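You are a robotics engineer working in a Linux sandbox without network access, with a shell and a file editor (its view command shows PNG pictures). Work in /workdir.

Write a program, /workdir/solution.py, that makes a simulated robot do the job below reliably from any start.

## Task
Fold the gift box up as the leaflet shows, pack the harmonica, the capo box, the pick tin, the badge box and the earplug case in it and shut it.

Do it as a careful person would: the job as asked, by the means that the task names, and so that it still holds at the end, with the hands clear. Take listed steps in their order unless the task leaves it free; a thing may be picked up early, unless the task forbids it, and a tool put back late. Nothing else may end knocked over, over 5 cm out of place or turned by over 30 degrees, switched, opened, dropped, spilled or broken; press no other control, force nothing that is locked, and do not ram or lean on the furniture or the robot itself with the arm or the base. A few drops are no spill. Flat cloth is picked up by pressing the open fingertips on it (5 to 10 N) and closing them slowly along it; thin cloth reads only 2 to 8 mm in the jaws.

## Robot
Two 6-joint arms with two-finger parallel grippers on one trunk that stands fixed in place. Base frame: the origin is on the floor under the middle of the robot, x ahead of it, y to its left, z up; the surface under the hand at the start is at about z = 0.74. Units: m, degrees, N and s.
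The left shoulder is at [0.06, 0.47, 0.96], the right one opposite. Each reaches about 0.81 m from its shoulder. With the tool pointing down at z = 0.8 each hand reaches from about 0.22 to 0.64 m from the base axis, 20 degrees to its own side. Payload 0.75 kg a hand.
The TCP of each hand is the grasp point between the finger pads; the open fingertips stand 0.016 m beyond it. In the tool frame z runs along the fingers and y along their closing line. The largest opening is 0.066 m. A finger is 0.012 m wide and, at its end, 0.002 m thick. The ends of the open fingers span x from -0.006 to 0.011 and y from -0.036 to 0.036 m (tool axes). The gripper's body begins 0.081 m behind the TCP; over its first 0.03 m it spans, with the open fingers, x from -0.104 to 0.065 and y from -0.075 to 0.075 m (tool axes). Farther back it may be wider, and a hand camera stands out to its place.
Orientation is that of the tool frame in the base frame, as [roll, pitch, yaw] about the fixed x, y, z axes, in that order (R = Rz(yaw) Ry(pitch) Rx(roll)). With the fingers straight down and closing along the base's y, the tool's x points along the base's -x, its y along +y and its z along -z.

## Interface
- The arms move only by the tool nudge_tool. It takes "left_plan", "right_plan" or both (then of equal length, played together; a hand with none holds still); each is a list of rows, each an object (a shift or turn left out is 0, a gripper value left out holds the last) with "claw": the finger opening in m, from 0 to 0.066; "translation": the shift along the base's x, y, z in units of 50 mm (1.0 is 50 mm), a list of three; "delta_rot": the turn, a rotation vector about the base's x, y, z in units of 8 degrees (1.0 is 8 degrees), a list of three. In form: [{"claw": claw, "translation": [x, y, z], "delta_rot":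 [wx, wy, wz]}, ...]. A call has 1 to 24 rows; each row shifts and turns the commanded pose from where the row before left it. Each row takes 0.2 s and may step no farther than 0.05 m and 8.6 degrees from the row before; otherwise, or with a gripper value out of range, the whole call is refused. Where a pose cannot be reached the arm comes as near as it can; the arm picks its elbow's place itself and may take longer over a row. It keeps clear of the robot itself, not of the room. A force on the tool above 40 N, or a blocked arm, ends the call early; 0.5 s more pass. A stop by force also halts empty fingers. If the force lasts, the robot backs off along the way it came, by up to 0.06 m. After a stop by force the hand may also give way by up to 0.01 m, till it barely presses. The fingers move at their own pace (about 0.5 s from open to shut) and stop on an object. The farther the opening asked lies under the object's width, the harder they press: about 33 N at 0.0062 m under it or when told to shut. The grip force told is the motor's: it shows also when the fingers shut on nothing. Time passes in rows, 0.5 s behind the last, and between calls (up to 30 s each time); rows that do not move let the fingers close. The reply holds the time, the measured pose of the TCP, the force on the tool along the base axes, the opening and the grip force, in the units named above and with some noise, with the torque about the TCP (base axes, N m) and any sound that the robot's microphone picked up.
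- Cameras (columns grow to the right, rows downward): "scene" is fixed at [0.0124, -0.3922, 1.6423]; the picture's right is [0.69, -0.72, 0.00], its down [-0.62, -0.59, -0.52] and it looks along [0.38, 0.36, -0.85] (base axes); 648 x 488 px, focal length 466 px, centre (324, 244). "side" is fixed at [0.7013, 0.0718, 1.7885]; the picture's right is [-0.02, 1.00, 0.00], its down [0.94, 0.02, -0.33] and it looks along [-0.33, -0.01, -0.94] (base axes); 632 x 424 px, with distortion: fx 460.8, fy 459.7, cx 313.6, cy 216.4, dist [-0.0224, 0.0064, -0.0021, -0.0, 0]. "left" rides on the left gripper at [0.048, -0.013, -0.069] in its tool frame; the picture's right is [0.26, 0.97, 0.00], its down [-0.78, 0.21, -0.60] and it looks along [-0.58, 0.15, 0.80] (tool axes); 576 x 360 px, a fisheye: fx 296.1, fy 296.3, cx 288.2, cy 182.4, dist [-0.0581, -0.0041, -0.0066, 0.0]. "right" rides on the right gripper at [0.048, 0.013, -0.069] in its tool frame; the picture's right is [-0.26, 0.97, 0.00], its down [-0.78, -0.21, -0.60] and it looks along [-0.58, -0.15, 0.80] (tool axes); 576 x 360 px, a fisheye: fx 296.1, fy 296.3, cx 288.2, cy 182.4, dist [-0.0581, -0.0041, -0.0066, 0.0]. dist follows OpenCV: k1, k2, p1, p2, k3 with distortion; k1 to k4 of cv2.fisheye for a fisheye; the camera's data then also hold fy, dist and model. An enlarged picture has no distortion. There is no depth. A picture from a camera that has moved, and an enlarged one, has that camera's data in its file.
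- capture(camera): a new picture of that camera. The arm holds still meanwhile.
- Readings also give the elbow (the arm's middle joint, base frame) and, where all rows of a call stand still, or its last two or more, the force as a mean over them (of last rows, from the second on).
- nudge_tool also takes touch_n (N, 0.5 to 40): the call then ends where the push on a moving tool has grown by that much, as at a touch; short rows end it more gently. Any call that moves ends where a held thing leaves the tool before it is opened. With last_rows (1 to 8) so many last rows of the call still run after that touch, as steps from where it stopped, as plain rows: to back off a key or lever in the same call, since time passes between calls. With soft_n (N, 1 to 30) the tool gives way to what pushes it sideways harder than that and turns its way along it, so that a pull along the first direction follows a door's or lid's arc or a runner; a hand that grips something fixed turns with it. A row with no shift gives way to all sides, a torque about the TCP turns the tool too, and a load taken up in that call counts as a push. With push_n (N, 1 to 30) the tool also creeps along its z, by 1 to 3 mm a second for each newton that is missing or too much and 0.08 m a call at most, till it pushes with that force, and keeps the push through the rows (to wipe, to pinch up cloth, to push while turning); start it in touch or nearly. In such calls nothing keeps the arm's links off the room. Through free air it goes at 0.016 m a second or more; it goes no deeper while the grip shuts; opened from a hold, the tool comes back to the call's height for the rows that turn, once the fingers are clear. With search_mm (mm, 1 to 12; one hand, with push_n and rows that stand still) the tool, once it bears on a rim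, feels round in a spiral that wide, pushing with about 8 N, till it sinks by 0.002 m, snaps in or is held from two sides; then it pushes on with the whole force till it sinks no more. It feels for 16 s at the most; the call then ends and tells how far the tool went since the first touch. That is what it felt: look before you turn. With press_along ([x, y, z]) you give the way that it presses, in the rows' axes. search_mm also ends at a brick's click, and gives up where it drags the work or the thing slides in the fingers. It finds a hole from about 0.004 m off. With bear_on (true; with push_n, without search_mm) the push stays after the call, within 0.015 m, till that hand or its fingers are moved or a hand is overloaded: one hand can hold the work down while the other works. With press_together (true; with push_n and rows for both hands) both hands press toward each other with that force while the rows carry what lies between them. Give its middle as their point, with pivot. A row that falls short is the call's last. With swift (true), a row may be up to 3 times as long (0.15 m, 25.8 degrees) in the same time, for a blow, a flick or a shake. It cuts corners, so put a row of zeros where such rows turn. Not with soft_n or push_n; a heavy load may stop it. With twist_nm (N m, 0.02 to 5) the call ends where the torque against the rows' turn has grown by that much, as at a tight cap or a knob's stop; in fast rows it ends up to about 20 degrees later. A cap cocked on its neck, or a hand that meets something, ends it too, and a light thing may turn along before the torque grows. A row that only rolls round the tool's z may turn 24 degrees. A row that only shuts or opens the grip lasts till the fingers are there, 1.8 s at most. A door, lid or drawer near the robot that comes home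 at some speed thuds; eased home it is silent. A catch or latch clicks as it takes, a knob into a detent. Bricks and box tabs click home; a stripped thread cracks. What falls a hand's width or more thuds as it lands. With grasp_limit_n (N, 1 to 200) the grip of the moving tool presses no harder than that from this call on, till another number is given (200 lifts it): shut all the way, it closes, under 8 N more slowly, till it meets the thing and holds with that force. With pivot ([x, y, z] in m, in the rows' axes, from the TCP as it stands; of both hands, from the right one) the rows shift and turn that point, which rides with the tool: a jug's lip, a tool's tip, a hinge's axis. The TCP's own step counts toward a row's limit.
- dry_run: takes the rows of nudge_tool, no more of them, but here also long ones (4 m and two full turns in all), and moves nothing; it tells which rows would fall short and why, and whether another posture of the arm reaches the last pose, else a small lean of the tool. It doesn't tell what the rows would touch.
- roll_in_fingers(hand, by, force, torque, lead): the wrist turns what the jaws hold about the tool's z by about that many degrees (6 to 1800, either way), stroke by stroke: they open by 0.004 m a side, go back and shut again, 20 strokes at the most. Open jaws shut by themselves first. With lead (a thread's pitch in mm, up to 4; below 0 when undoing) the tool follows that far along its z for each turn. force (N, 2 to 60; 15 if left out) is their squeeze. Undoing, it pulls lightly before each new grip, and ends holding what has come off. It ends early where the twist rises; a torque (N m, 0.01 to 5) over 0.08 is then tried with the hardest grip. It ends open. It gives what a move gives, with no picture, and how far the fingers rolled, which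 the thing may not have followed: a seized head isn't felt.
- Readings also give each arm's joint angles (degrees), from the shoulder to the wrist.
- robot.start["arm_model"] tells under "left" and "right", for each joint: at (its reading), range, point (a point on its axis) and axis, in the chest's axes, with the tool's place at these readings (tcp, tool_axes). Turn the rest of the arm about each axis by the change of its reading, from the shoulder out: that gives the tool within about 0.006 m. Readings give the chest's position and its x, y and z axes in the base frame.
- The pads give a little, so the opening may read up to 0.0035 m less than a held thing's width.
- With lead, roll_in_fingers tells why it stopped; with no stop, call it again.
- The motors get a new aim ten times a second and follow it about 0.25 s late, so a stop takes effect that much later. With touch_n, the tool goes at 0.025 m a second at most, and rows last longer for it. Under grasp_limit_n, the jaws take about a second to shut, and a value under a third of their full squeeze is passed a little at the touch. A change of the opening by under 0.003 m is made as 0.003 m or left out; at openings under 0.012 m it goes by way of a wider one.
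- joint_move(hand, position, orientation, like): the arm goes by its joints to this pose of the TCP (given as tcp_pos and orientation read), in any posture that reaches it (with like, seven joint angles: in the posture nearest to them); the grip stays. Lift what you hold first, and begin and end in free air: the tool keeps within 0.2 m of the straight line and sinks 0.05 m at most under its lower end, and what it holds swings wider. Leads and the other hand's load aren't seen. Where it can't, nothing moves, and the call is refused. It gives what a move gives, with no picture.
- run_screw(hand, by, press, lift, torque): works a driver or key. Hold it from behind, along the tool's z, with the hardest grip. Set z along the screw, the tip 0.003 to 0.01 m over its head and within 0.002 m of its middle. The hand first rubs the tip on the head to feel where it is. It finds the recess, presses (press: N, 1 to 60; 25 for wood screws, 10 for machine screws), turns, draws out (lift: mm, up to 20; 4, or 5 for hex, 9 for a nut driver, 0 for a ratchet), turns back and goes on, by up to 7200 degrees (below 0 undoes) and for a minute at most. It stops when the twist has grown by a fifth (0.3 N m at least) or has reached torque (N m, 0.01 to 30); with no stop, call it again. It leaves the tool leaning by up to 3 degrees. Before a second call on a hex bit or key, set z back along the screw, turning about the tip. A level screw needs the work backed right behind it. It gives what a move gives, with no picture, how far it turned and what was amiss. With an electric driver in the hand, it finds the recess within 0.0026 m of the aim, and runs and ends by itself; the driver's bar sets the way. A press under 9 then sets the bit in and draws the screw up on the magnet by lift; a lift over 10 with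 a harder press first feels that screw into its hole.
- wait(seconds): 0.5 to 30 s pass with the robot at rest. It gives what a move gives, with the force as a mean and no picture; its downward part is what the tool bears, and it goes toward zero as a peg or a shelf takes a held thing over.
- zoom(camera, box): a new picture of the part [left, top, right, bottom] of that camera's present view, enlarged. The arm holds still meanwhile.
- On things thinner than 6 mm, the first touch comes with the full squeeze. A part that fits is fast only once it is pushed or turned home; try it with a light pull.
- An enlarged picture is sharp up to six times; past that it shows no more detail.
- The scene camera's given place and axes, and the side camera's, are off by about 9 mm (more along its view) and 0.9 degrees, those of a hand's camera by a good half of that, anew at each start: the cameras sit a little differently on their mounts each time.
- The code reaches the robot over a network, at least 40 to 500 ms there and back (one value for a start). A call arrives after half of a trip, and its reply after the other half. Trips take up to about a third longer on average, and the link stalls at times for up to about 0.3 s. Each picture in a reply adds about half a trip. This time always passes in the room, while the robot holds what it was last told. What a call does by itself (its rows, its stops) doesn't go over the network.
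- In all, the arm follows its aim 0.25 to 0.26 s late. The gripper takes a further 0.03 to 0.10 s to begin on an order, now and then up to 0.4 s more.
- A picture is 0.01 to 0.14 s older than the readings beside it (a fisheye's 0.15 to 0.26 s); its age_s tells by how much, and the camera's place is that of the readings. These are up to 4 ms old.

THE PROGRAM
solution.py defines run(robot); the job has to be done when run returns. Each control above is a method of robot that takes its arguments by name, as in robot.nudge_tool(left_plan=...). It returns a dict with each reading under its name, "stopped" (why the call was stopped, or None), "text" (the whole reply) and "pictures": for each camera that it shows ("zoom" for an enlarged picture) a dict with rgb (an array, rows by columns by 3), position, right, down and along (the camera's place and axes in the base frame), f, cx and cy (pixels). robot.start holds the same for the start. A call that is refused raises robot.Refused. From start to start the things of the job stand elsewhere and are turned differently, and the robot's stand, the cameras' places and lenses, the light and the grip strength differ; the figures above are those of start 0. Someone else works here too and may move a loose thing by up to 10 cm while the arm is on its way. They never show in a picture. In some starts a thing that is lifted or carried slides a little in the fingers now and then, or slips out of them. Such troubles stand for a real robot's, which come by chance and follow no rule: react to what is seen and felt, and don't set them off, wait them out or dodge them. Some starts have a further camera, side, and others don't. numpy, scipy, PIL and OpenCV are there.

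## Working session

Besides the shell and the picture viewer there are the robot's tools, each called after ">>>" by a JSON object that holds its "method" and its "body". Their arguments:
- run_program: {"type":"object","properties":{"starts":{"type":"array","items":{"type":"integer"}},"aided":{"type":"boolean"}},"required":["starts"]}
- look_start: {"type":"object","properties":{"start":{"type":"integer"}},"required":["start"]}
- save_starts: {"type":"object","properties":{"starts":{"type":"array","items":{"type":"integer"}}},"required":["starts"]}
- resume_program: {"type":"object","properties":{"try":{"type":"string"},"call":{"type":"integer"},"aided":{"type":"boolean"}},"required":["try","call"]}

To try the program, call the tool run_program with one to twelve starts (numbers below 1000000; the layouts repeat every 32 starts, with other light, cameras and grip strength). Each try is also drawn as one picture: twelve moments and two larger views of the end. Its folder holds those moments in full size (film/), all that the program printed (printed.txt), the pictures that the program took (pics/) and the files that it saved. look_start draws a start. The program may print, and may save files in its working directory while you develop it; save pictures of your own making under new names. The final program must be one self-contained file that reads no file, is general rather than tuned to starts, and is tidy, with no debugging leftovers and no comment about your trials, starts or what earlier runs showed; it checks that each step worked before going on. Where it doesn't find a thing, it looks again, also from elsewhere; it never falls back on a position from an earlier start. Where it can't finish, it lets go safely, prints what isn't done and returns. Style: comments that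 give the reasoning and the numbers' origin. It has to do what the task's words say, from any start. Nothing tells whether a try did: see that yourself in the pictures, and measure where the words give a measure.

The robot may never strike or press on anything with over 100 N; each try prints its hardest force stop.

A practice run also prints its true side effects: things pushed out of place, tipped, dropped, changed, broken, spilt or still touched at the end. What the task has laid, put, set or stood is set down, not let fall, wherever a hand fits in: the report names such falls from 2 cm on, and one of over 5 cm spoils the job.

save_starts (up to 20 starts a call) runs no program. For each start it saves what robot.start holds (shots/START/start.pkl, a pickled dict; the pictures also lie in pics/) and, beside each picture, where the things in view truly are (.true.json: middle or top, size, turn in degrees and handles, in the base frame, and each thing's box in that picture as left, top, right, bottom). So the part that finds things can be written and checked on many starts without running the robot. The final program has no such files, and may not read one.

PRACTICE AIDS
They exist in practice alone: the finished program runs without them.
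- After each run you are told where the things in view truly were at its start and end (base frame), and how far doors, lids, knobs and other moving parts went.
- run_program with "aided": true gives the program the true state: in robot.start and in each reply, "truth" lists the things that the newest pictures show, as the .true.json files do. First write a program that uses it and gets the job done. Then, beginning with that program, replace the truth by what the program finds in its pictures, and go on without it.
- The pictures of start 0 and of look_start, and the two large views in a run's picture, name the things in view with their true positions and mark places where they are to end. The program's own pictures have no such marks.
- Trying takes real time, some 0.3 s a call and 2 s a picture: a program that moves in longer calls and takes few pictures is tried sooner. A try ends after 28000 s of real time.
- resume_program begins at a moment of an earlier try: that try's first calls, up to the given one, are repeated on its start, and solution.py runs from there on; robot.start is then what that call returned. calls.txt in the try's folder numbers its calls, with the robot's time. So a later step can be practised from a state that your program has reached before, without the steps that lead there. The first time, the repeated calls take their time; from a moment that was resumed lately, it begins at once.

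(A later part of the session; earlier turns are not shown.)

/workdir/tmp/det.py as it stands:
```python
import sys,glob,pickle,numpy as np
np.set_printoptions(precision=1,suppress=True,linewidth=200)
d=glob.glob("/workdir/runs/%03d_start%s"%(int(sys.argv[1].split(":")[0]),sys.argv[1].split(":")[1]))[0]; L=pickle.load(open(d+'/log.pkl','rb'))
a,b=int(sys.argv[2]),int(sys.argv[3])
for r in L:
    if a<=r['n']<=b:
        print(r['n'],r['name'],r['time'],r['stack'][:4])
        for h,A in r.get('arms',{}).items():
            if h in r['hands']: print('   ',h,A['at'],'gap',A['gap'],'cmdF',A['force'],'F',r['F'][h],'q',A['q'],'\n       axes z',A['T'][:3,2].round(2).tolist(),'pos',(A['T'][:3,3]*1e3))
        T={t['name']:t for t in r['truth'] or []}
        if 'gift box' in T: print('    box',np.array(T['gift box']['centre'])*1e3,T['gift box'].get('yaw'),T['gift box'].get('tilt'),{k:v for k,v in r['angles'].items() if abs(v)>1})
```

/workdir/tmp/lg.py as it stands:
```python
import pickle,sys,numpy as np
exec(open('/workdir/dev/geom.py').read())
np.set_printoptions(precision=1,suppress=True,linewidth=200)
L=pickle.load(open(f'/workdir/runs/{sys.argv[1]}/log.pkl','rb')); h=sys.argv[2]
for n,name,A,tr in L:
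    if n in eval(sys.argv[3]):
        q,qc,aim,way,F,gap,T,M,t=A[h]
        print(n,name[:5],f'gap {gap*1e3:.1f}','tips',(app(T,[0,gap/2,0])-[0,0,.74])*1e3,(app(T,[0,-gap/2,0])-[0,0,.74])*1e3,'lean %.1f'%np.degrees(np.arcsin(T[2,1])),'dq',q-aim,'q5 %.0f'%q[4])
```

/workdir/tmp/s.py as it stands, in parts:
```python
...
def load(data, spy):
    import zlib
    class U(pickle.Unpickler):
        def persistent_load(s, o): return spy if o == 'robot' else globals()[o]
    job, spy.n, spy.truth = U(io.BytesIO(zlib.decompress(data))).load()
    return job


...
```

```bash
cd /workdir && python3 tmp/det.py 73:43 86 90 | grep -v axes; python3 tmp/det.py 73:43 121 124 | grep -v axes;  python3 lg.py 073:43 125 182 | grep -E "gift|fit"| cut -c1-220; cat > dev/jolts.py <<'E'
import sys,glob,pickle,numpy as np
EDGE=[254,270,218,256,182,162,262,228,262,208,260,198,208,264,266,224,282,258,210,204,218,262,202,215,252,280,274,156,278,202,252,274]
for run in sys.argv[1:]:
  for d in sorted(glob.glob(f'/workdir/runs/{int(run):03d}_*')):
    try: L=pickle.load(open(d+'/log.pkl','rb'))
    except Exception: continue
    last=None
    for r in L:
        st=[s.split(':')[0] for s in r['stack'] if s.split(':')[0] not in ('line','action')]
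        t=next((t for t in r['truth'] or [] if t['name']=='gift box'),None)
        if t:
            p=np.r_[np.array(t['centre'])*1e3,t['yaw']]
            if last is not None and 'slide' not in st:
                dp=p-last; dp[3]=(dp[3]+180)%360-180
                if np.hypot(*dp[:2])>float(__import__('os').environ.get('MM',18)) or abs(dp[3])>7: print(d[-12:],'edge',EDGE[int(d.split('start')[1])%32],r['n'],'/'.join(st[:3][::-1]),last.round(),dp.round(),'!!' if r['text'] else '')
            last=p
E
python3 dev/jolts.py 66 67 68 69 70 71 73
```

```text
86 nudge_tool 137.7 ['push:467', 'hold:1027', 'drag:1044', 'slide:1067']
    right [ -11.  -165.8    1.9] gap 0.0 cmdF [-0. -0. -6.] F [8.0, 6.0, 14.8] q [36.2 35.2 99.7  4.3 44.9 12.1] 
    box [341. -51. 742.] 25.0 0 {}
87 nudge_tool 138.8 ['drag:1049', 'slide:1067', 'raise_sides:1760']
    left [ 39.3 296.4   3. ] gap 0.0 cmdF [ 4.5  0.1 -6. ] F [-13.1, 8.3, 25.0] q [ 48.7  20.  130.8   5.8  29.   74.5] 
    right [ -11.  -166.     1.8] gap 0.0 cmdF [ 0.5 -4.5 -6. ] F [2.9, 5.3, 11.4] q [36.2 35.2 99.8  4.3 44.8 12.1] 
    box [341. -51. 742.] 25.0 0 {}
88 nudge_tool 144.3 ['drag:1050', 'slide:1067', 'raise_sides:1760']
    left [205.2 227.3   3.9] gap 0.0 cmdF [ 4.5  0.1 -6. ] F [-15.2, 7.4, 4.4] q [30.2 35.1 99.   4.6 45.  36.4] 
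    right [ -14.8 -177.6    2.1] gap 0.0 cmdF [ 0.5 -4.5 -6. ] F [6.1, 11.4, 10.8] q [ 34.4  34.2 101.7   5.1  43.7  30.3] 
    box [358. -56. 742.] 19.0 0 {}
89 nudge_tool 145.7 ['drag:1050', 'slide:1067', 'raise_sides:1760']
    left [229.  212.4   4.9] gap 0.0 cmdF [ 4.5  0.1 -6. ] F [-16.2, 9.2, 3.8] q [28.9 38.6 91.8  4.4 48.7 31.2] 
    right [ -15.3 -179.     1.9] gap 0.0 cmdF [ 0.5 -4.5 -6. ] F [9.0, 13.3, 12.2] q [ 34.2  34.1 101.9   5.   43.6  34.1] 
    box [359. -57. 742.] 19.0 0 {}
90 nudge_tool 146.7 ['drag:1052', 'slide:1067', 'raise_sides:1760']
    left [227.7 213.7   3.9] gap 0.0 cmdF [-0. -0. -5.] F [-9.2, 5.8, 3.9] q [28.7 38.8 91.6  4.9 49.3 30.8] 
    right [ -15.4 -179.1    1.9] gap 0.0 cmdF [-0. -0. -5.] F [7.3, 7.0, 11.4] q [ 34.1  34.  102.2   5.   43.2  34.1] 
    box [359. -57. 742.] 19.0 0 {}
121 nudge_tool 203.0 ['push:467', 'hold:1027', 'drag:1044', 'slide:1067']
    right [ -14.5 -166.1    2.1] gap 0.0 cmdF [-0. -0. -6.] F [4.0, 1.6, 11.0] q [ 34.1  33.6 103.    4.2  43.4  21.5] 
    box [375. -60. 742.] 13.0 0 {}
122 nudge_tool 204.0 ['drag:1049', 'slide:1067', 'raise_sides:1760']
    left [ 40.3 293.8   2.4] gap 0.0 cmdF [ 4.5  0.1 -6. ] F [-0.6, -2.0, 14.6] q [ 37.5  27.4 115.4   5.2  36.6  52.5] 
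    right [ -14.4 -166.2    2.1] gap 0.0 cmdF [-0.2  0.6 -6. ] F [2.5, 0.4, 10.8] q [ 34.1  33.6 102.9   4.2  43.4  21.4] 
    box [375. -60. 742.] 13.0 0 {}
123 nudge_tool 207.8 ['drag:1050', 'slide:1067', 'raise_sides:1760']
    left [153.2 272.    4.1] gap 0.0 cmdF [ 4.5  0.1 -6. ] F [-17.1, 8.5, 5.0] q [28.5 39.  91.1  4.4 49.  31. ] 
    right [ -14.5 -165.6    2.3] gap 0.0 cmdF [-0.2  0.6 -6. ] F [-10.4, -7.7, 7.3] q [ 34.   33.6 102.9   4.6  43.6  34.1] 
    box [375. -60. 742.] 13.0 0 {}
124 nudge_tool 208.8 ['drag:1052', 'slide:1067', 'raise_sides:1760']
    left [151.3 271.6   3.3] gap 0.0 cmdF [-0. -0. -5.] F [-7.0, 3.6, 4.3] q [28.5 39.1 91.   4.9 49.3 30.3] 
    right [ -14.5 -165.6    2.2] gap 0.0 cmdF [-0. -0. -5.] F [-11.5, -8.2, 7.6] q [ 33.9  33.6 102.8   4.6  43.7  34.1] 
    box [375. -60. 742.] 13.0 0 {}
125 seen_there/rise l[45 297 22] e[5 2 0] g0  <gift 375 -60 742 13 0> 
131 slide/seen_there  fit 1.00 moved [-38.2  -2.3] off [ 1.8 -2.3] 0.3 
148 slide/seen_there  fit 1.00 moved [-37.1  -2.1] off [ 1.9 -2.1] 0.2 
165 slide/seen_there  fit 1.00 moved [-37.2  -2.1] off [ 1.8 -2.1] -0.1 
182 slide/seen_there  fit 1.00 moved [-36.8  -2.2] off [ 1.2 -2.2] -0.2 
s/067_start0 edge 254 183 raise_sides/crease/back_off [440. -55. 742.  -4.] [ 19. -10.   5.   0.] 
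s/070_start0 edge 254 188 raise_sides/crease/rise [356. -61. 745.  -1.] [ -1. -18.  -3.   8.] 
/070_start26 edge 274 185 crease/back_off/draw_back [344. -67. 758.   3.] [-17.  -6.  13.   1.] 
/070_start26 edge 274 583 crease/strokes/claw [434. -62. 742.   1.] [-19.   3.   0.   1.] 
/071_start38 edge 262 245 raise_sides/crease/strokes [343. -63. 742.  -2.] [-48.  12.   6.  14.] !!
/073_start46 edge 266 828 bring/carry/go [377.  -8. 741.   1.] [ -32. -159.    0.    4.] 
/073_start46 edge 266 905 shut/close_lid [ 350. -182.  741.    7.] [ 10. -83.   0.  -2.] 
/073_start46 edge 266 906 shut/close_lid [ 360. -265.  741.    5.] [  6. -51.   0.  -3.] 
/073_start46 edge 266 907 shut/close_lid [ 366. -316.  741.    2.] [  4. -32.   0.   0.] 
/073_start49 edge 258 218 crease/strokes/push [344. -58. 742.  -2.] [-40.   9.   7.  12.] !!
/073_start53 edge 262 262 crease/strokes/claw [339. -65. 742.   1.] [-26.   2.   1.   6.] 
/073_start58 edge 274 159 crease/back_off/draw_back [434. -60. 742.   2.] [22.  7.  0.  3.] 
```

```bash
cd /workdir && cat > dev/slides.py <<'E'
import sys,glob,pickle,numpy as np
np.set_printoptions(precision=0,suppress=True)
rows=[]
for run in sys.argv[1:]:
  for d in sorted(glob.glob(f'/workdir/runs/{int(run):03d}_*')):
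    try: L=pickle.load(open(d+'/log.pkl','rb'))
    except Exception: continue
    grp=[]
    for r in L+[None]:
        if r and r['stack'][0].startswith('drag') and len(r.get('hands',[]))==2: grp.append(r); continue
        if len(grp)>=3:
            a,b=grp[0],grp[-2]
            T=[next((t for t in x['truth'] or [] if t['name']=='gift box'),None) for x in (a,b)]
            if all(T):
                def loc(t,p):
                    c,s=np.cos(np.radians(t['yaw'])),np.sin(np.radians(t['yaw'])); v=p[:2]-t['centre'][:2]; return np.array([c*v[0]+s*v[1],-s*v[0]+c*v[1]])*1e3
                for h,sh in (('left',0.47),('right',-0.47)):
                    p0,p1=a['arms'][h]['T'][:3,3],b['arms'][h]['T'][:3,3]; S=np.array([0.06,sh])
                    r0,r1=np.linalg.norm(p0[:2]-S)*1e3,np.linalg.norm(p1[:2]-S)*1e3
                    slip=np.linalg.norm(loc(T[1],p1)-loc(T[0],p0))
                    rows.append((r1-r0,f"{d[-11:]} {a['n']} {h[0]} r0 {r0:.0f} dr {r1-r0:.0f} way {np.linalg.norm(p1-p0)*1e3:.0f} slip {slip:.0f} z {a['arms'][h]['at'][2]:.1f}>{b['arms'][h]['at'][2]:.1f} F0 {np.array(a['F'][h])} F1 {np.array(b['F'][h])} |{max(np.linalg.norm(x['F'][h]) for x in grp):.0f}|",slip,b['F'][h][2],max(np.linalg.norm(x['F'][h]) for x in grp),r0))
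        grp=[]
rows.sort()
for r in rows:
    if r[2]>14: print(r[1])
A=np.array([[r[0],*r[2:]] for r in rows])
for lo,hi in ((-300,-40),(-40,-15),(-15,15),(15,40),(40,300)):
    m=(A[:,0]>=lo)&(A[:,0]<hi); print(lo,hi,m.sum(),'slip pct',np.percentile(A[m,1],[50,75,90,100]),'Fz',np.percentile(A[m,2],[0,10,50,90,100]),'|F|',np.percentile(A[m,3],[50,90,100]))
E
python3 dev/slides.py 71 73; python3 lg.py 073:46 | sed -n '/^6[89][0-9]/,/^83/p' | cut -c1-200
```

```text
073_start51 516 r r0 533 dr 9 way 22 slip 15 z 4.8>5.7 F0 [ 4.  8. 16.] F1 [-18. -18.   4.] |26|
073_start51 499 r r0 529 dr 13 way 37 slip 18 z 4.5>5.0 F0 [-6. -2. 13.] F1 [-18. -19.   5.] |26|
073_start49 440 r r0 531 dr 24 way 53 slip 15 z 4.7>4.5 F0 [ 4. 11. 16.] F1 [-19. -17.   4.] |26|
071_start44 543 l r0 410 dr 26 way 27 slip 27 z 1.8>2.2 F0 [-5.  4. 15.] F1 [-14.   7.   5.] |17|
073_start58 119 l r0 414 dr 30 way 35 slip 25 z 3.4>3.5 F0 [-1. -2. 17.] F1 [-13.   6.   8.] |18|
073_start53 330 l r0 412 dr 31 way 35 slip 20 z 2.9>2.9 F0 [-2.  1. 18.] F1 [-18.   8.   8.] |21|
073_start50 221 l r0 413 dr 31 way 38 slip 30 z 3.5>3.6 F0 [-4. -1. 16.] F1 [-11.   6.   4.] |17|
071_start39 161 r r0 416 dr 32 way 35 slip 19 z 4.6>4.7 F0 [-14.  -7.  21.] F1 [-17.  -8.  12.] |27|
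071_start40 106 l r0 438 dr 34 way 163 slip 19 z 4.0>3.9 F0 [-9.  6. 14.] F1 [-15.   7.   8.] |19|
073_start51 125 l r0 412 dr 35 way 40 slip 24 z 3.9>4.2 F0 [-9.  4. 19.] F1 [-17.   9.  10.] |22|
073_start47 131 r r0 418 dr 35 way 40 slip 17 z 4.1>4.3 F0 [-6. -1. 21.] F1 [-16.  -8.   8.] |22|
071_start38 122 l r0 412 dr 36 way 41 slip 25 z 3.2>2.9 F0 [-4.  2. 16.] F1 [-17.   9.  10.] |22|
073_start50 204 l r0 412 dr 37 way 43 slip 42 z 3.3>4.1 F0 [-4.  0. 15.] F1 [-14.   8.   4.] |16|
073_start55 111 r r0 416 dr 37 way 41 slip 22 z 3.6>3.3 F0 [-8. -3. 18.] F1 [-17.  -9.   8.] |21|
073_start58 306 r r0 422 dr 38 way 53 slip 14 z 4.6>4.3 F0 [-8. -4. 15.] F1 [-12.  -9.   8.] |17|
071_start44 157 l r0 422 dr 39 way 87 slip 26 z 2.1>1.3 F0 [-8.  3. 15.] F1 [-15.   8.   5.] |18|
073_start51 779 r r0 529 dr 39 way 72 slip 14 z 5.0>5.2 F0 [ -5. -13.  16.] F1 [-12. -20.   8.] |25|
071_start44 526 l r0 407 dr 40 way 40 slip 16 z 1.8>1.3 F0 [-8.  4. 12.] F1 [-15.   8.   5.] |18|
073_start50 372 l r0 407 dr 41 way 50 slip 17 z 3.5>3.4 F0 [-1. -1. 14.] F1 [-14.   8.   4.] |17|
073_start37 689 r r0 526 dr 41 way 70 slip 14 z 4.2>4.2 F0 [ -5. -12.  16.] F1 [-10. -20.   8.] |23|
073_start50 187 l r0 413 dr 42 way 48 slip 39 z 3.3>3.6 F0 [-4.  1. 14.] F1 [-16.   8.   6.] |19|
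073_start55 292 l r0 405 dr 42 way 50 slip 16 z 3.7>4.0 F0 [-3.  0. 17.] F1 [-16.   7.   5.] |18|
071_start44 340 l r0 399 dr 47 way 52 slip 14 z 1.7>1.5 F0 [-1. -1. 15.] F1 [-14.   8.   5.] |17|
073_start37 278 l r0 398 dr 48 way 56 slip 14 z 3.3>3.2 F0 [-7.  4. 16.] F1 [-15.   7.   6.] |18|
073_start54 121 l r0 412 dr 50 way 126 slip 20 z 3.2>3.2 F0 [-4.  1. 16.] F1 [-16.   7.   7.] |19|
073_start53 515 l r0 407 dr 56 way 59 slip 16 z 3.0>2.9 F0 [-3.  1. 15.] F1 [-14.   6.   8.] |17|
073_start47 287 l r0 394 dr 57 way 62 slip 24 z 3.4>3.4 F0 [-9.  5. 19.] F1 [-14.   7.   4.] |21|
073_start58 102 l r0 410 dr 60 way 68 slip 42 z 3.4>3.5 F0 [-3. -0. 20.] F1 [-15.   7.   7.] |20|
073_start50 170 l r0 398 dr 66 way 74 slip 55 z 3.3>3.3 F0 [-14.   9.  21.] F1 [-16.   8.   6.] |27|
/071_start3 134 l r0 402 dr 75 way 80 slip 18 z 3.4>3.5 F0 [-10.   4.  17.] F1 [-17.   9.   9.] |21|
073_start50 153 l r0 375 dr 87 way 142 slip 78 z 3.5>2.4 F0 [-9.  5. 12.] F1 [-14.   8.   4.] |17|
073_start43 173 l r0 377 dr 88 way 110 slip 109 z 2.6>5.5 F0 [-10.   6.  13.] F1 [-17.   8.   4.] |19|
071_start38 105 l r0 391 dr 90 way 100 slip 42 z 3.0>3.1 F0 [-12.   9.  19.] F1 [-16.   8.   4.] |24|
073_start53 313 l r0 355 dr 91 way 108 slip 36 z 3.2>3.0 F0 [-3.  2. 19.] F1 [-16.   7.   6.] |20|
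073_start43 156 l r0 374 dr 91 way 112 slip 112 z 2.6>4.2 F0 [-2.  0. 13.] F1 [-17.   7.   4.] |19|
073_start43 139 l r0 373 dr 91 way 114 slip 114 z 2.5>5.5 F0 [ 4. -4. 18.] F1 [-16.   8.   4.] |19|
073_start43 122 l r0 373 dr 92 way 115 slip 115 z 2.4>4.1 F0 [-1. -2. 15.] F1 [-17.   8.   5.] |20|
073_start51 108 l r0 370 dr 93 way 129 slip 39 z 4.3>4.2 F0 [-10.   6.  19.] F1 [-17.   8.   8.] |22|
071_start39 144 r r0 366 dr 102 way 106 slip 35 z 4.5>4.6 F0 [-13.  -8.  23.] F1 [-17.  -9.   8.] |28|
073_start49 256 l r0 339 dr 106 way 120 slip 17 z 4.0>3.9 F0 [-12.   7.  18.] F1 [-15.   8.   6.] |23|
073_start58 85 l r0 374 dr 107 way 121 slip 71 z 3.4>1.5 F0 [-11.   6.  15.] F1 [-14.   8.   4.] |19|
071_start38 336 l r0 339 dr 110 way 128 slip 36 z 3.4>3.1 F0 [-12.  10.  26.] F1 [-14.   7.   4.] |30|
073_start47 114 r r0 346 dr 122 way 135 slip 41 z 4.1>4.4 F0 [-12.  -8.  28.] F1 [-16.  -8.   7.] |32|
073_start43 105 l r0 340 dr 125 way 159 slip 117 z 2.8>3.9 F0 [-11.   5.  23.] F1 [-17.   9.   4.] |27|
071_start36 108 r r0 334 dr 135 way 135 slip 28 z 4.5>4.7 F0 [-6. -2. 21.] F1 [-16. -10.   4.] |22|
073_start43 87 l r0 306 dr 157 way 207 slip 159 z 3.0>4.9 F0 [-13.   8.  25.] F1 [-16.   9.   4.] |29|
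-300 -40 74 slip pct [3. 4. 5. 8.] Fz [11. 13. 15. 18. 23.] |F| [24. 26. 31.]
-40 -15 26 slip pct [3. 4. 5. 6.] Fz [10. 11. 13. 15. 16.] |F| [24. 25. 26.]
-15 15 95 slip pct [ 2.  3.  8. 18.] Fz [ 4.  7. 12. 15. 16.] |F| [23. 26. 36.]
15 40 78 slip pct [10. 13. 21. 42.] Fz [ 4.  7.  8. 10. 12.] |F| [22. 26. 28.]
40 300 53 slip pct [ 14.  39. 103. 159.] Fz [ 4.  4.  7.  9. 12.] |F| [21. 27. 32.]
680 overbend/stands fit 0.84 moved [-3  9.9] off [-5.8 2.4] -0.9 flap:124(76)
698 slide/seen_there fit 0.93 moved [ 6.8 -17 ] off [-3.2 -7 ] -0.5 
715 slide/seen_there fit 0.87 moved [ 3.6 -6.4] off [-2.4 -7.4] -0.5 
743 raise_back_wall/raised fit 0.72 moved [-7 -7.8] off [-0.4 -7.3] -0.1 back:43(42) lid:-1(-0)
746 seek/view_of  | harmonica 0.78 [ 596 -304.5] off [ -6 -10.5] -2
757 bring/carry fit 0.00 moved [0 0.] off [-0.4 -7.3] -0.1 
767 seek/view_of fit 0.94 moved [ 0.3 -0.1] off [-0.1 -6.3] 0.4 | harmonica 0.74 [353 -54.7] off [-2 -4.7] 2
770 seek/view_of  | capo box 0.91 [ 419 -441.2] off [-8 -7.2] 0
781 bring/carry fit 0.89 moved [1.2 0 ] off [ 1.1 -6.3] -0.6 
790 seek/view_of fit 0.92 moved [-3.1 1.5] off [-2 -4.8] -0.2 | capo box 0.70 [339.8 26.3] off [-1.2 -5.7] -1
795 seek/view_of  | pick tin 0.92 [ 315.8 -429.7] off [-7.2 -5.7] -1
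806 bring/carry fit 0.92 moved [-2.4 -0.9] off [-4.4 -5.7] -1.5 
816 seek/view_of fit 0.86 moved [ 2.1 -0.7] off [-2.3 -6.4] -0.3 | pick tin 0.79 [420.5 18.5] off [-1.5 -6.5] -6
820 seek/view_of  | badge box 0.88 [513.8 405.3] off [ 5.8 -7.7] -1
830 bring/carry fit 0.00 moved [0 0.] off [ 29.7 152.6] -4.3 
```

```bash
cd /workdir && python3 lg.py 073:51 812 842 | cut -c1-230; python3 lg.py 073:51 941 1024 | grep -E "fit|<|lid:|stopped" | cut -c1-230
```

```text
/workdir/runs/073_start51 1 1024
812 raised/park l[-111 410 244] e[-0 -0 4] g0 back:42 inner:89 near front ear:90 far back ear:92 near back ear:86 top:90 front:90 far side:90 far front ear:90 <gift 386 -18 741 0 0> 
813 go/claw r[28 -13 76] e[3 2 4] g66  
814 raised/go r[0 -99 128] e[0 1 -2] g66 near side:90 
815 raised/wait  
816 raise_back_wall/raised  fit 0.78 moved [-8.4 -8.7] off [-8.2  1. ] 0.5 back:43(42) lid:-0(-0)
817 view_of/go r[-3 -422 89] e[-4 3 -1] g66 flap:76 far wing:95 near wing:90 
818 view_of/wait  
819 seek/view_of   | harmonica 0.88 [ 419.3 -439. ] off [-8.7  3. ] 0
820 go/claw r[-3 -423 89] e[-5 2 -1] g48  
821 carry/go r[35 -423 32] e[-3 -1 1] g48  
822 carry/settle r[36 -423 30] e[-2 -0 -2] g48  
823 carry/settle r[36 -422 31] e[-2 0 -1] g48  
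824 bring/carry r[34 -423 7] e[-3 -1 1] g48  
825 carry/settle r[34 -423 5] e[-4 -1 -2] g48  
826 carry/settle r[37 -422 6] e[-1 0 -0] g48  
827 carry/claw r[38 -421 7] e[-0 1 -0] g27  
828 carry/go r[-16 -101 91] e[14 -61 19] g27  <harm 372 -119 835 153 11> 
829 carry/go r[-26 -40 70] e[3 0 -2] g27  <harm 360 -58 814 -179 14> 
830 carry/wait  
831 bring/carry  fit 0.00 moved [0. 0.] off [-8.2  1. ] 0.5 
832 bring/carry r[-27 -37 31] e[2 3 5] g27  <harm 360 -56 771 -179 14> 
833 carry/settle r[-29 -40 26] e[-0 0 -0] g27  <harm 357 -59 766 -180 15> 
834 bring/carry r[-31 -43 16] e[-2 -3 2] g27  <harm 356 -62 756 -180 15> 
835 carry/claw r[-30 -42 13] e[-1 -2 -1] g34  <harm 356 -62 753 -180 0> 
836 bring/carry r[-30 -36 72] e[-1 4 -0] g34  
837 go/claw r[-29 -35 75] e[-0 6 3] g66  
838 view_of/go r[-46 -72 89] e[4 -0 -1] g66  
839 view_of/wait  
840 seek/view_of  fit 0.77 moved [ 1.4 -1. ] off [-6.8  0. ] 1.2  | harmonica 0.69 [346.3 -60.7] off [-9.7  1.3] 0
841 view_of/go r[101 -372 91] e[-2 1 1] g66  
842 view_of/wait  
941 seek/view_of back:42 inner:89 near front ear:90 far back ear:92 top:90 near side:90 front:90 far side:90 far front ear:90 <gift 386 -18 741 0 0> fit 0.83 moved [-2.2  0.1] off [-8.4  1.2] 0.5  | earplug case 0.74 [433.8 -38.2]
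944 shut  fit 0.76 moved [ 0.5 -0.1] off [-7.9  1.1] 0.9 back:43(42) lid:1(-0)
953 shut/close_lid l[5 69 143] e[5 -1 4] g0 lid:7 
954 shut/close_lid l[5 5 109] e[5 -2 6] g0 lid:55 
957 close_lid/lower l[3 -36 128] e[3 -4 6] g0 lid:58 
960 close_lid/lower l[2 -36 110] e[2 -4 7] g0 lid:66 
964 shut/close_lid r[2 -74 63] e[2 -2 -0] g0 lid:68 flap:91 
966 close_lid/lower l[2 -36 95] e[2 -3 5] g0 lid:75 
968 close_lid/lower l[3 -35 85] e[3 -3 6] g0 lid:81 flap:96 
970 close_lid/lower l[2 -35 79] e[2 -3 6] g0 lid:84 
973 close_lid/lower l[3 -36 72] e[3 -4 10] g0 lid:87 flap:91 
981 shut/opening  fit 0.99 moved [0.5 0.2] off [-8.4  1.3] 0.3 back:87(42) lid:87(87)
991 shut/opening  fit 1.00 moved [0.6 1.6] off [-7.8  1.8] 0.3 back:88(87) lid:87(87)
994 shut/press_seam r[4 -60 69] e[4 1 13] g22  <gift 388 -15 741 0 0> <harm 359 -68 753 -179 0> <capo 349 26 753 -3 0> <pick 433 16 752 1 0> <earp 444 -38 753 -69 0> 
1001 shut/opening  fit 1.00 moved [0.3 0.7] off [-8.6  0.6] 0.1 back:87(87) lid:87(87)
1011 shut/opening  fit 0.99 moved [0.4 0.7] off [-8.2  1.3] 0.0 back:88(87) lid:87(87)
1014 shut/press_seam r[4 -61 69] e[4 0 13] g23  <badg 359 -21 752 0 0> 
1015 press_seam/push r[4 -61 70] e[0 0 0] g24   stopped in row 3 (right hand): the force on the tool passed 
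1024 shut/opening  fit 0.99 moved [0.7 1.2] off [-8.5  1.5] 0.1 back:88(87) lid:87(87)
```

```bash
cd /workdir && python3 lg.py 073:51 890 941 | cut -c1-230; cat > dev/final.py <<'E'
import sys,glob,pickle,numpy as np
np.set_printoptions(precision=0,suppress=True)
N=['harmonica','capo box','pick tin','badge box','earplug case']
for run in sys.argv[1:]:
  for d in sorted(glob.glob(f'/workdir/runs/{int(run):03d}_*')):
    try: L=pickle.load(open(d+'/log.pkl','rb'))
    except Exception: continue
    S={};put={};box=None
    def rel(t):
        c,s=np.cos(np.radians(box['yaw'])),np.sin(np.radians(box['yaw'])); v=np.array(t['centre'][:2])-box['centre'][:2]
        x,y=c*v[0]+s*v[1],-s*v[0]+c*v[1]
        return np.array([x*np.sign(c)*1e3,y*1e3,(t['yaw']-box['yaw']+90)%180-90])
    last=None
    for r in L:
        st=[s.split(':')[0] for s in r['stack']]
        T={t['name']:t for t in r['truth'] or []}; S.update(T); box=S.get('gift box')
        if 'pack' in st and 'gift box' in T:
            for n in N:
                if n in T and T[n]['centre'][2]<0.7545 and abs(rel(T[n])[:2]).max()<90:
                    put.setdefault(n,rel(T[n])); put[n+'2']=rel(T[n])
    if put: print(d[-11:],*[f"{n[:4]} {put[n][:2 if n[0]=='e' else 3]}"+(f">{put[n+'2'][:2]}" if abs(put[n]-put[n+'2'])[:2].max()>1.6 else '') for n in N if n in put])
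E
python3 dev/final.py 71 73 | sed -E 's/\. +/ /g; s/\.\]/]/g; s/\[ +/[/g'
```

```text
/workdir/runs/073_start51 1 1024
890 seek/view_of back:42 inner:89 near front ear:90 far back ear:92 near back ear:86 top:90 front:90 far side:90 far front ear:90 <gift 386 -18 741 0 0> fit 0.87 moved [1.2 0.3] off [-8.6  1.9] 0.2  | pick tin 0.79 [421.   12.5] o
891 view_of/park r[-111 -380 236] e[-3 3 -4] g66 flap:76 far wing:95 near wing:90 
892 view_of/go l[-27 386 89] e[1 0 -1] g66  
893 view_of/wait  
894 seek/view_of   | badge box 0.88 [381.8 358.3] off [-9.2  1.3] 0
895 go/claw l[-26 386 89] e[2 -0 -1] g56  
896 carry/go l[12 376 51] e[6 2 19] g56  
897 carry/go l[13 376 33] e[7 2 1] g56  
898 carry/settle l[12 375 33] e[6 1 1] g56  
899 carry/settle l[5 374 32] e[-1 -0 -0] g56  
900 bring/carry l[10 372 7] e[4 -3 0] g56  
901 carry/settle l[10 371 8] e[5 -3 1] g56  
902 carry/settle l[6 374 8] e[1 -1 1] g56  
903 carry/claw l[4 374 8] e[-2 -0 1] g33  
904 carry/go l[-36 -3 75] e[-6 -1 -3] g33 near side:90 <badg 350 -20 816 0 6> 
905 carry/wait  
906 bring/carry  fit 1.00 moved [ 1.  -2.1] off [-7.6 -0.2] 0.2 
907 bring/carry l[-33 -7 22] e[-3 -4 -2] g33  <badg 354 -26 763 0 5> 
908 carry/settle l[-30 -2 22] e[0 1 -3] g33  <badg 357 -20 763 0 6> 
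909 carry/settle l[-30 -1 22] e[0 2 -2] g33  
910 bring/carry l[-30 -6 16] e[0 -3 3] g33  <badg 357 -25 757 0 5> 
911 carry/claw l[-30 -7 16] e[0 -4 3] g42  <harm 357 -71 753 -180 0> <badg 357 -25 752 0 0> 
912 bring/carry l[-35 -3 74] e[-5 -0 -4] g42  <capo 347 23 753 -3 0> 
913 view_of/park l[-106 394 237] e[1 -24 -3] g42  
914 view_of/park l[-109 413 245] e[-2 -5 5] g42  
915 view_of/go r[-47 -32 91] e[3 1 1] g66  
916 view_of/wait  
917 seek/view_of  fit 0.87 moved [2.4 1.3] off [-5.3  1.1] 1.3  | badge box 0.53 [351.  -21.5] off [-6.   3.5] 1
918 view_of/park r[-121 -377 236] e[-2 3 -4] g66  
919 go/claw l[-105 415 245] e[-3 -4 5] g66  
920 view_of/go l[139 418 90] e[2 -4 0] g66  
921 view_of/wait  
922 seek/view_of   | earplug case 0.94 [544.5 403.3] off [-9.5  1.3] 21
923 carry/go l[176 416 33] e[3 -0 2] g66  
924 carry/settle l[174 418 31] e[1 2 -1] g66  
925 carry/settle l[172 418 29] e[-1 2 -2] g66  
926 bring/carry l[170 417 3] e[-3 0 -4] g66  <work 825 470 800 -95 0> 
927 carry/settle l[177 416 8] e[4 0 1] g66  
928 carry/settle l[178 417 8] e[5 0 1] g66  
929 carry/claw l[176 416 7] e[3 -1 1] g40  
930 carry/go l[53 -27 85] e[-3 -1 -2] g40  <earp 440 -41 827 -68 12> 
931 carry/wait  
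932 bring/carry  fit 0.90 moved [-0.9  0.1] off [-6.2  1.2] 0.3 
933 bring/carry l[57 -29 31] e[1 -3 4] g40  <earp 443 -44 772 -69 12> 
934 carry/settle l[56 -27 27] e[-0 -1 -0] g40  <earp 442 -42 768 -69 12> 
935 bring/carry l[56 -24 16] e[-0 1 1] g40  <earp 442 -39 757 -68 11> 
936 carry/claw l[56 -26 16] e[0 -0 1] g50  <pick 432 12 752 1 0> <earp 442 -41 753 -69 0> 
937 bring/carry l[56 -26 83] e[0 -0 -4] g50  
938 view_of/park l[-109 413 243] e[-1 -5 3] g50  
939 view_of/go r[34 -54 92] e[2 0 2] g66  
940 view_of/wait  
941 seek/view_of  fit 0.83 moved [-2.2  0.1] off [-8.4  1.2] 0.5  | earplug case 0.74 [433.8 -38.2] off [-8.2  2.8] 76
/071_start3 harm [-30 -41 0]>[-30 -43] capo [-35 40 -1]>[-35 45] pick [44 30 1] badg [-29 -1 1]>[-29 -4] earp [59 -28]
071_start30 harm [-28 -42 0]>[-28 -44] capo [-34 38 -1]>[-35 40] pick [55 31 1] badg [-25 -1 -1] earp [55 -26]
071_start36 harm [-33 -37 1]>[-32 -45] capo [-35 40 2]>[-35 43] pick [48 30 -2] badg [-26 -1 2] earp [54 -24]
071_start38 harm [-29 -40 2]>[-29 -42] capo [-32 44 -1]>[-33 46] pick [50 32 -2] badg [-27 -4 0] earp [58 -25]
071_start39 harm [-33 -43 -1]>[-33 -48] capo [-36 40 0]>[-36 43] pick [51 32 2]>[51 28] badg [-30 -1 0] earp [56 -27]
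071_start40 harm [-26 -39 -1]>[-26 -45] capo [-34 39 0]>[-35 44] pick [54 32 -1] badg [-22 -7 1]>[-22 -5] earp [57 -27]
071_start41 harm [-26 -39 0]>[-27 -41] capo [-33 42 1]>[-34 49] pick [48 32 2] badg [-27 -2 1] earp [59 -28]
071_start42 harm [-27 -39 1]>[-27 -43] capo [-34 41 -1]>[-36 42] pick [51 36 -1]>[50 32] badg [-33 -4 0] earp [58 -26]
071_start44 harm [-25 -38 -1]>[-25 -42] capo [-31 42 1]>[-33 45] pick [51 31 1] badg [-24 -5 0] earp [59 -27]
071_start45 harm [-31 -41 1]>[-31 -46] capo [-33 41 1]>[-33 47] pick [45 32 -1] badg [-32 -2 0] earp [57 -27]
073_start37 harm [-29 -40 1]>[-29 -43] capo [-32 42 2]>[-32 49] pick [49 30 2] badg [-30 -1 0] earp [59 -28]
073_start46 harm [-23 -40 0]>[-23 -41] capo [-35 41 0] pick [46 32 -1]
073_start47 harm [-23 -35 0]>[-23 -42] capo [-34 47 1] pick [50 31 -2] badg [-28 -3 1] earp [60 -32]
073_start49 harm [-25 -42 1]>[-26 -47] capo [-33 42 1]>[-35 44] pick [50 34 0] badg [-33 -4 0] earp [54 -22]
073_start50 harm [-28 -41 -2]>[-27 -50] capo [-35 38 1] pick [47 29 -1] badg [-27 -8 0]>[-28 -6] earp [60 -25]
073_start51 harm [-30 -44 0]>[-29 -53] capo [-38 36 -1]>[-39 41] pick [43 27 -1]>[45 31] badg [-29 -7 0] earp [56 -23]
073_start53 harm [-27 -39 0]>[-34 -41] capo [-36 44 -1]>[-39 52] pick [48 30 -2] badg [-30 -0 0] earp [50 -24]
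073_start54 harm [-18 -36 -1]>[-18 -41] capo [-34 41 3]>[-34 47] pick [44 36 1]>[43 38] badg [-31 -2 0] earp [57 -25]
073_start55 harm [-31 -37 -1]>[-31 -42] capo [-34 41 0]>[-35 45] pick [49 31 0] badg [-31 -6 0] earp [60 -30]
073_start56 harm [-27 -39 -1]>[-26 -42] capo [-31 42 0]>[-32 44] pick [50 29 -1]>[48 32] badg [-30 -4 2] earp [53 -23]
073_start58 harm [-32 -41 0] capo [-35 46 -1]>[-36 50] pick [48 27 0] badg [-34 -2 0] earp [55 -24]
```

```bash
cd /workdir && python3 lg.py 073:46 | sed -n '/^839/,$p' | cut -c1-200 | head -20; python3 lg.py 073:53 | grep -E "^88[0-9]"| cut -c1-200;  python3 lg.py 073:58 150 200 | cut -c1-200
```

```text
839 seek/view_of fit 0.00 moved [0 0.] off [ 29.7 152.6] -4.3 | badge box 0.73 [347.8 -12.7] off [-0.2 -3.7] 0
844 seek/view_of  | earplug case 0.90 [594.5 318.8] off [ 2.5 -9.2] -72
858 seek/view_of  | earplug case 0.90 [631 366.5] off [ 3 -9.5] -76
861 seek/view_of  | earplug case 0.93 [630.5 366.8] off [ 2.5 -9.2] -67
870 bring/carry fit 0.00 moved [0 0.] off [ 29.7 152.6] -4.3 
880 seek/view_of fit 0.00 moved [0 0.] off [ 29.7 149.6] -6.3 | earplug case 0.83 [436.5 -42.7] off [-1.5 -6.7] -62
883 shut fit 0.95 moved [ -38.2 -104.9] off [-8.5 44.8] -1.1 back:6(1) lid:-10(-1)
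894 go/claw  stopped in row 1 (right hand): the force on the tool passed 
897 shut/opening fit 0.90 moved [ 8.3 -57.8] off [-2.2 -8 ] 0.2 back:-0(1) lid:28(-1)
931 shut/opening fit 0.92 moved [24.2 -0.7] off [ -3 179.3] -0.8 back:37(10) lid:150(-0)
941 shut/opening fit 0.76 moved [ 2.6 -29.7] off [ -0.4 149.6] -0.6 back:31(10) lid:119(-0)
956 shut/opening fit 0.87 moved [ 0.7 -2 ] off [ 0.3 147.6] 0.3 back:66(10) lid:95(-1)
971 shut/opening fit 0.80 moved [-1.8 2.4] off [ -1.4 150 ] -2.2 back:27(10) lid:129(-1)
881 seek/view_of fit 0.59 moved [13.4 -3.5] off [ 5.2 -0 ] 2.1 | earplug case 0.79 [438.5 -41.5] off [5.5 1.5] -67
884 shut fit 0.67 moved [13.8 -1.5] off [5.7 2 ] -0.1 back:32(31) lid:-2(-1)
/workdir/runs/073_start58 1 942
150 strokes/lean_to r[-119 -41 5] e[-5 -2 2] g46 near side:25 <gift 434 -62 742 1 0> 
151 strokes/lean_to r[-107 -39 22] e[-1 1 2] g45 near side:70 
152 crease/strokes r[-107 -38 24] e[-0 2 4] g48 near side:62 <gift 438 -62 742 -1 0> 
153 strokes/lean_to r[-123 -41 6] e[-0 -1 2] g66 near side:31 
154 strokes/push r[-123 -41 6] e[-0 -1 2] g66  
155 strokes/claw r[-120 -43 5] e[4 -3 1] g44  <gift 433 -64 742 -1 0> 
156 strokes/lean_to r[-113 -41 6] e[0 0 0] g33 near side:50  stopped in row 3 (right hand): the force on the tool passed 
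157 back_off/push r[-113 -41 6] e[0 -0 0] g26 near side:59 <gift 429 -62 741 0 0> 
158 back_off/claw r[-112 -42 6] e[1 -0 0] g48 near side:34 <gift 434 -60 742 2 0> 
159 back_off/draw_back r[-115 -44 29] e[-2 -1 4] g48 near side:28 <gift 456 -53 742 5 0> 
160 back_off/draw_back r[-115 -49 48] e[-3 -2 -2] g48  
161 back_off/rise r[-108 -43 94] e[3 5 4] g48  
162 go/claw r[-108 -43 95] e[3 5 5] g66  
163 raised/go r[3 -106 134] e[3 4 4] g66  
164 raised/wait  
165 crease/raised  fit 0.99 moved [24.9  5.6] off [0.1 0.9] 0.1 near side:23(28)
166 land/go r[-121 -38 35] e[2 2 3] g66  
167 land/wait  
168 crease/land  fit 0.96 moved [1.6 1.1] off [1.8 2. ] 0.3 
169 crease/land r[-121 -35 13] e[1 5 2] g66  
170 crease/land r[-120 -36 6] e[2 4 2] g66  
171 land/push r[-120 -36 5] e[2 4 2] g66  
172 strokes/claw r[-119 -37 5] e[3 3 2] g55  <gift 453 -55 741 5 0> 
173 strokes/lean_to r[-120 -38 6] e[-3 1 2] g53 near side:31 
174 strokes/lean_to r[-108 -36 21] e[0 4 -1] g40 near side:78 <gift 458 -53 741 5 0> 
175 crease/strokes r[-108 -35 23] e[1 5 1] g44 near side:70 <gift 461 -52 741 5 0> 
176 strokes/lean_to r[-120 -36 6] e[2 4 2] g66 near side:37 <gift 464 -52 741 6 0> 
177 strokes/push r[-121 -37 5] e[2 4 1] g66  
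178 strokes/claw r[-118 -38 5] e[5 2 1] g40  <gift 457 -55 742 5 0> 
179 strokes/lean_to r[-112 -38 5] e[-2 1 2] g27 near side:56 
180 back_off/push r[-109 -40 6] e[0 0 2] g18 near side:68 <gift 454 -57 742 5 0> 
181 back_off/claw r[-109 -39 6] e[0 1 2] g40 near side:46 <gift 460 -55 742 6 0> 
182 back_off/draw_back r[-108 -40 24] e[1 3 1] g40 near side:41 <gift 466 -55 742 7 0> 
183 back_off/draw_back r[-109 -47 47] e[-0 -0 -1] g40 near side:38 
184 back_off/rise r[-107 -45 90] e[2 1 2] g40  
185 go/claw r[-106 -46 92] e[3 1 4] g66  
186 raised/go r[1 -109 133] e[1 1 3] g66  
187 raised/wait  
188 crease/raised  fit 0.99 moved [10.3 -3.4] off [1.  0.6] 0.0 near side:29(38)
189 land/go r[-122 -40 33] e[1 -0 2] g66  
190 land/wait  
191 crease/land  fit 0.94 moved [3.6 1.8] off [4.6 2.4] 0.9 
192 crease/land r[-121 -40 12] e[2 0 1] g66  
193 crease/land r[-120 -39 5] e[3 1 2] g65  
194 land/push r[-120 -39 5] e[3 1 2] g65  
195 strokes/claw r[-116 -41 5] e[7 -0 1] g20 near side:65 <gift 463 -57 742 7 0> 
196 strokes/lean_to r[-105 -41 5] e[-5 -1 2] g3 near side:88 
197 strokes/lean_to r[-92 -39 5] e[-1 1 2] g3 near side:93 <gift 476 -51 742 7 0> 
198 strokes/lean_to r[-120 -40 5] e[3 0 2] g66 near side:48 <gift 479 -52 741 7 0> 
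199 raise_sides/crease r[-124 -42 11] e[-1 -2 -1] g66  
200 crease/rise r[-124 -39 82] e[-1 1 0] g66  
```

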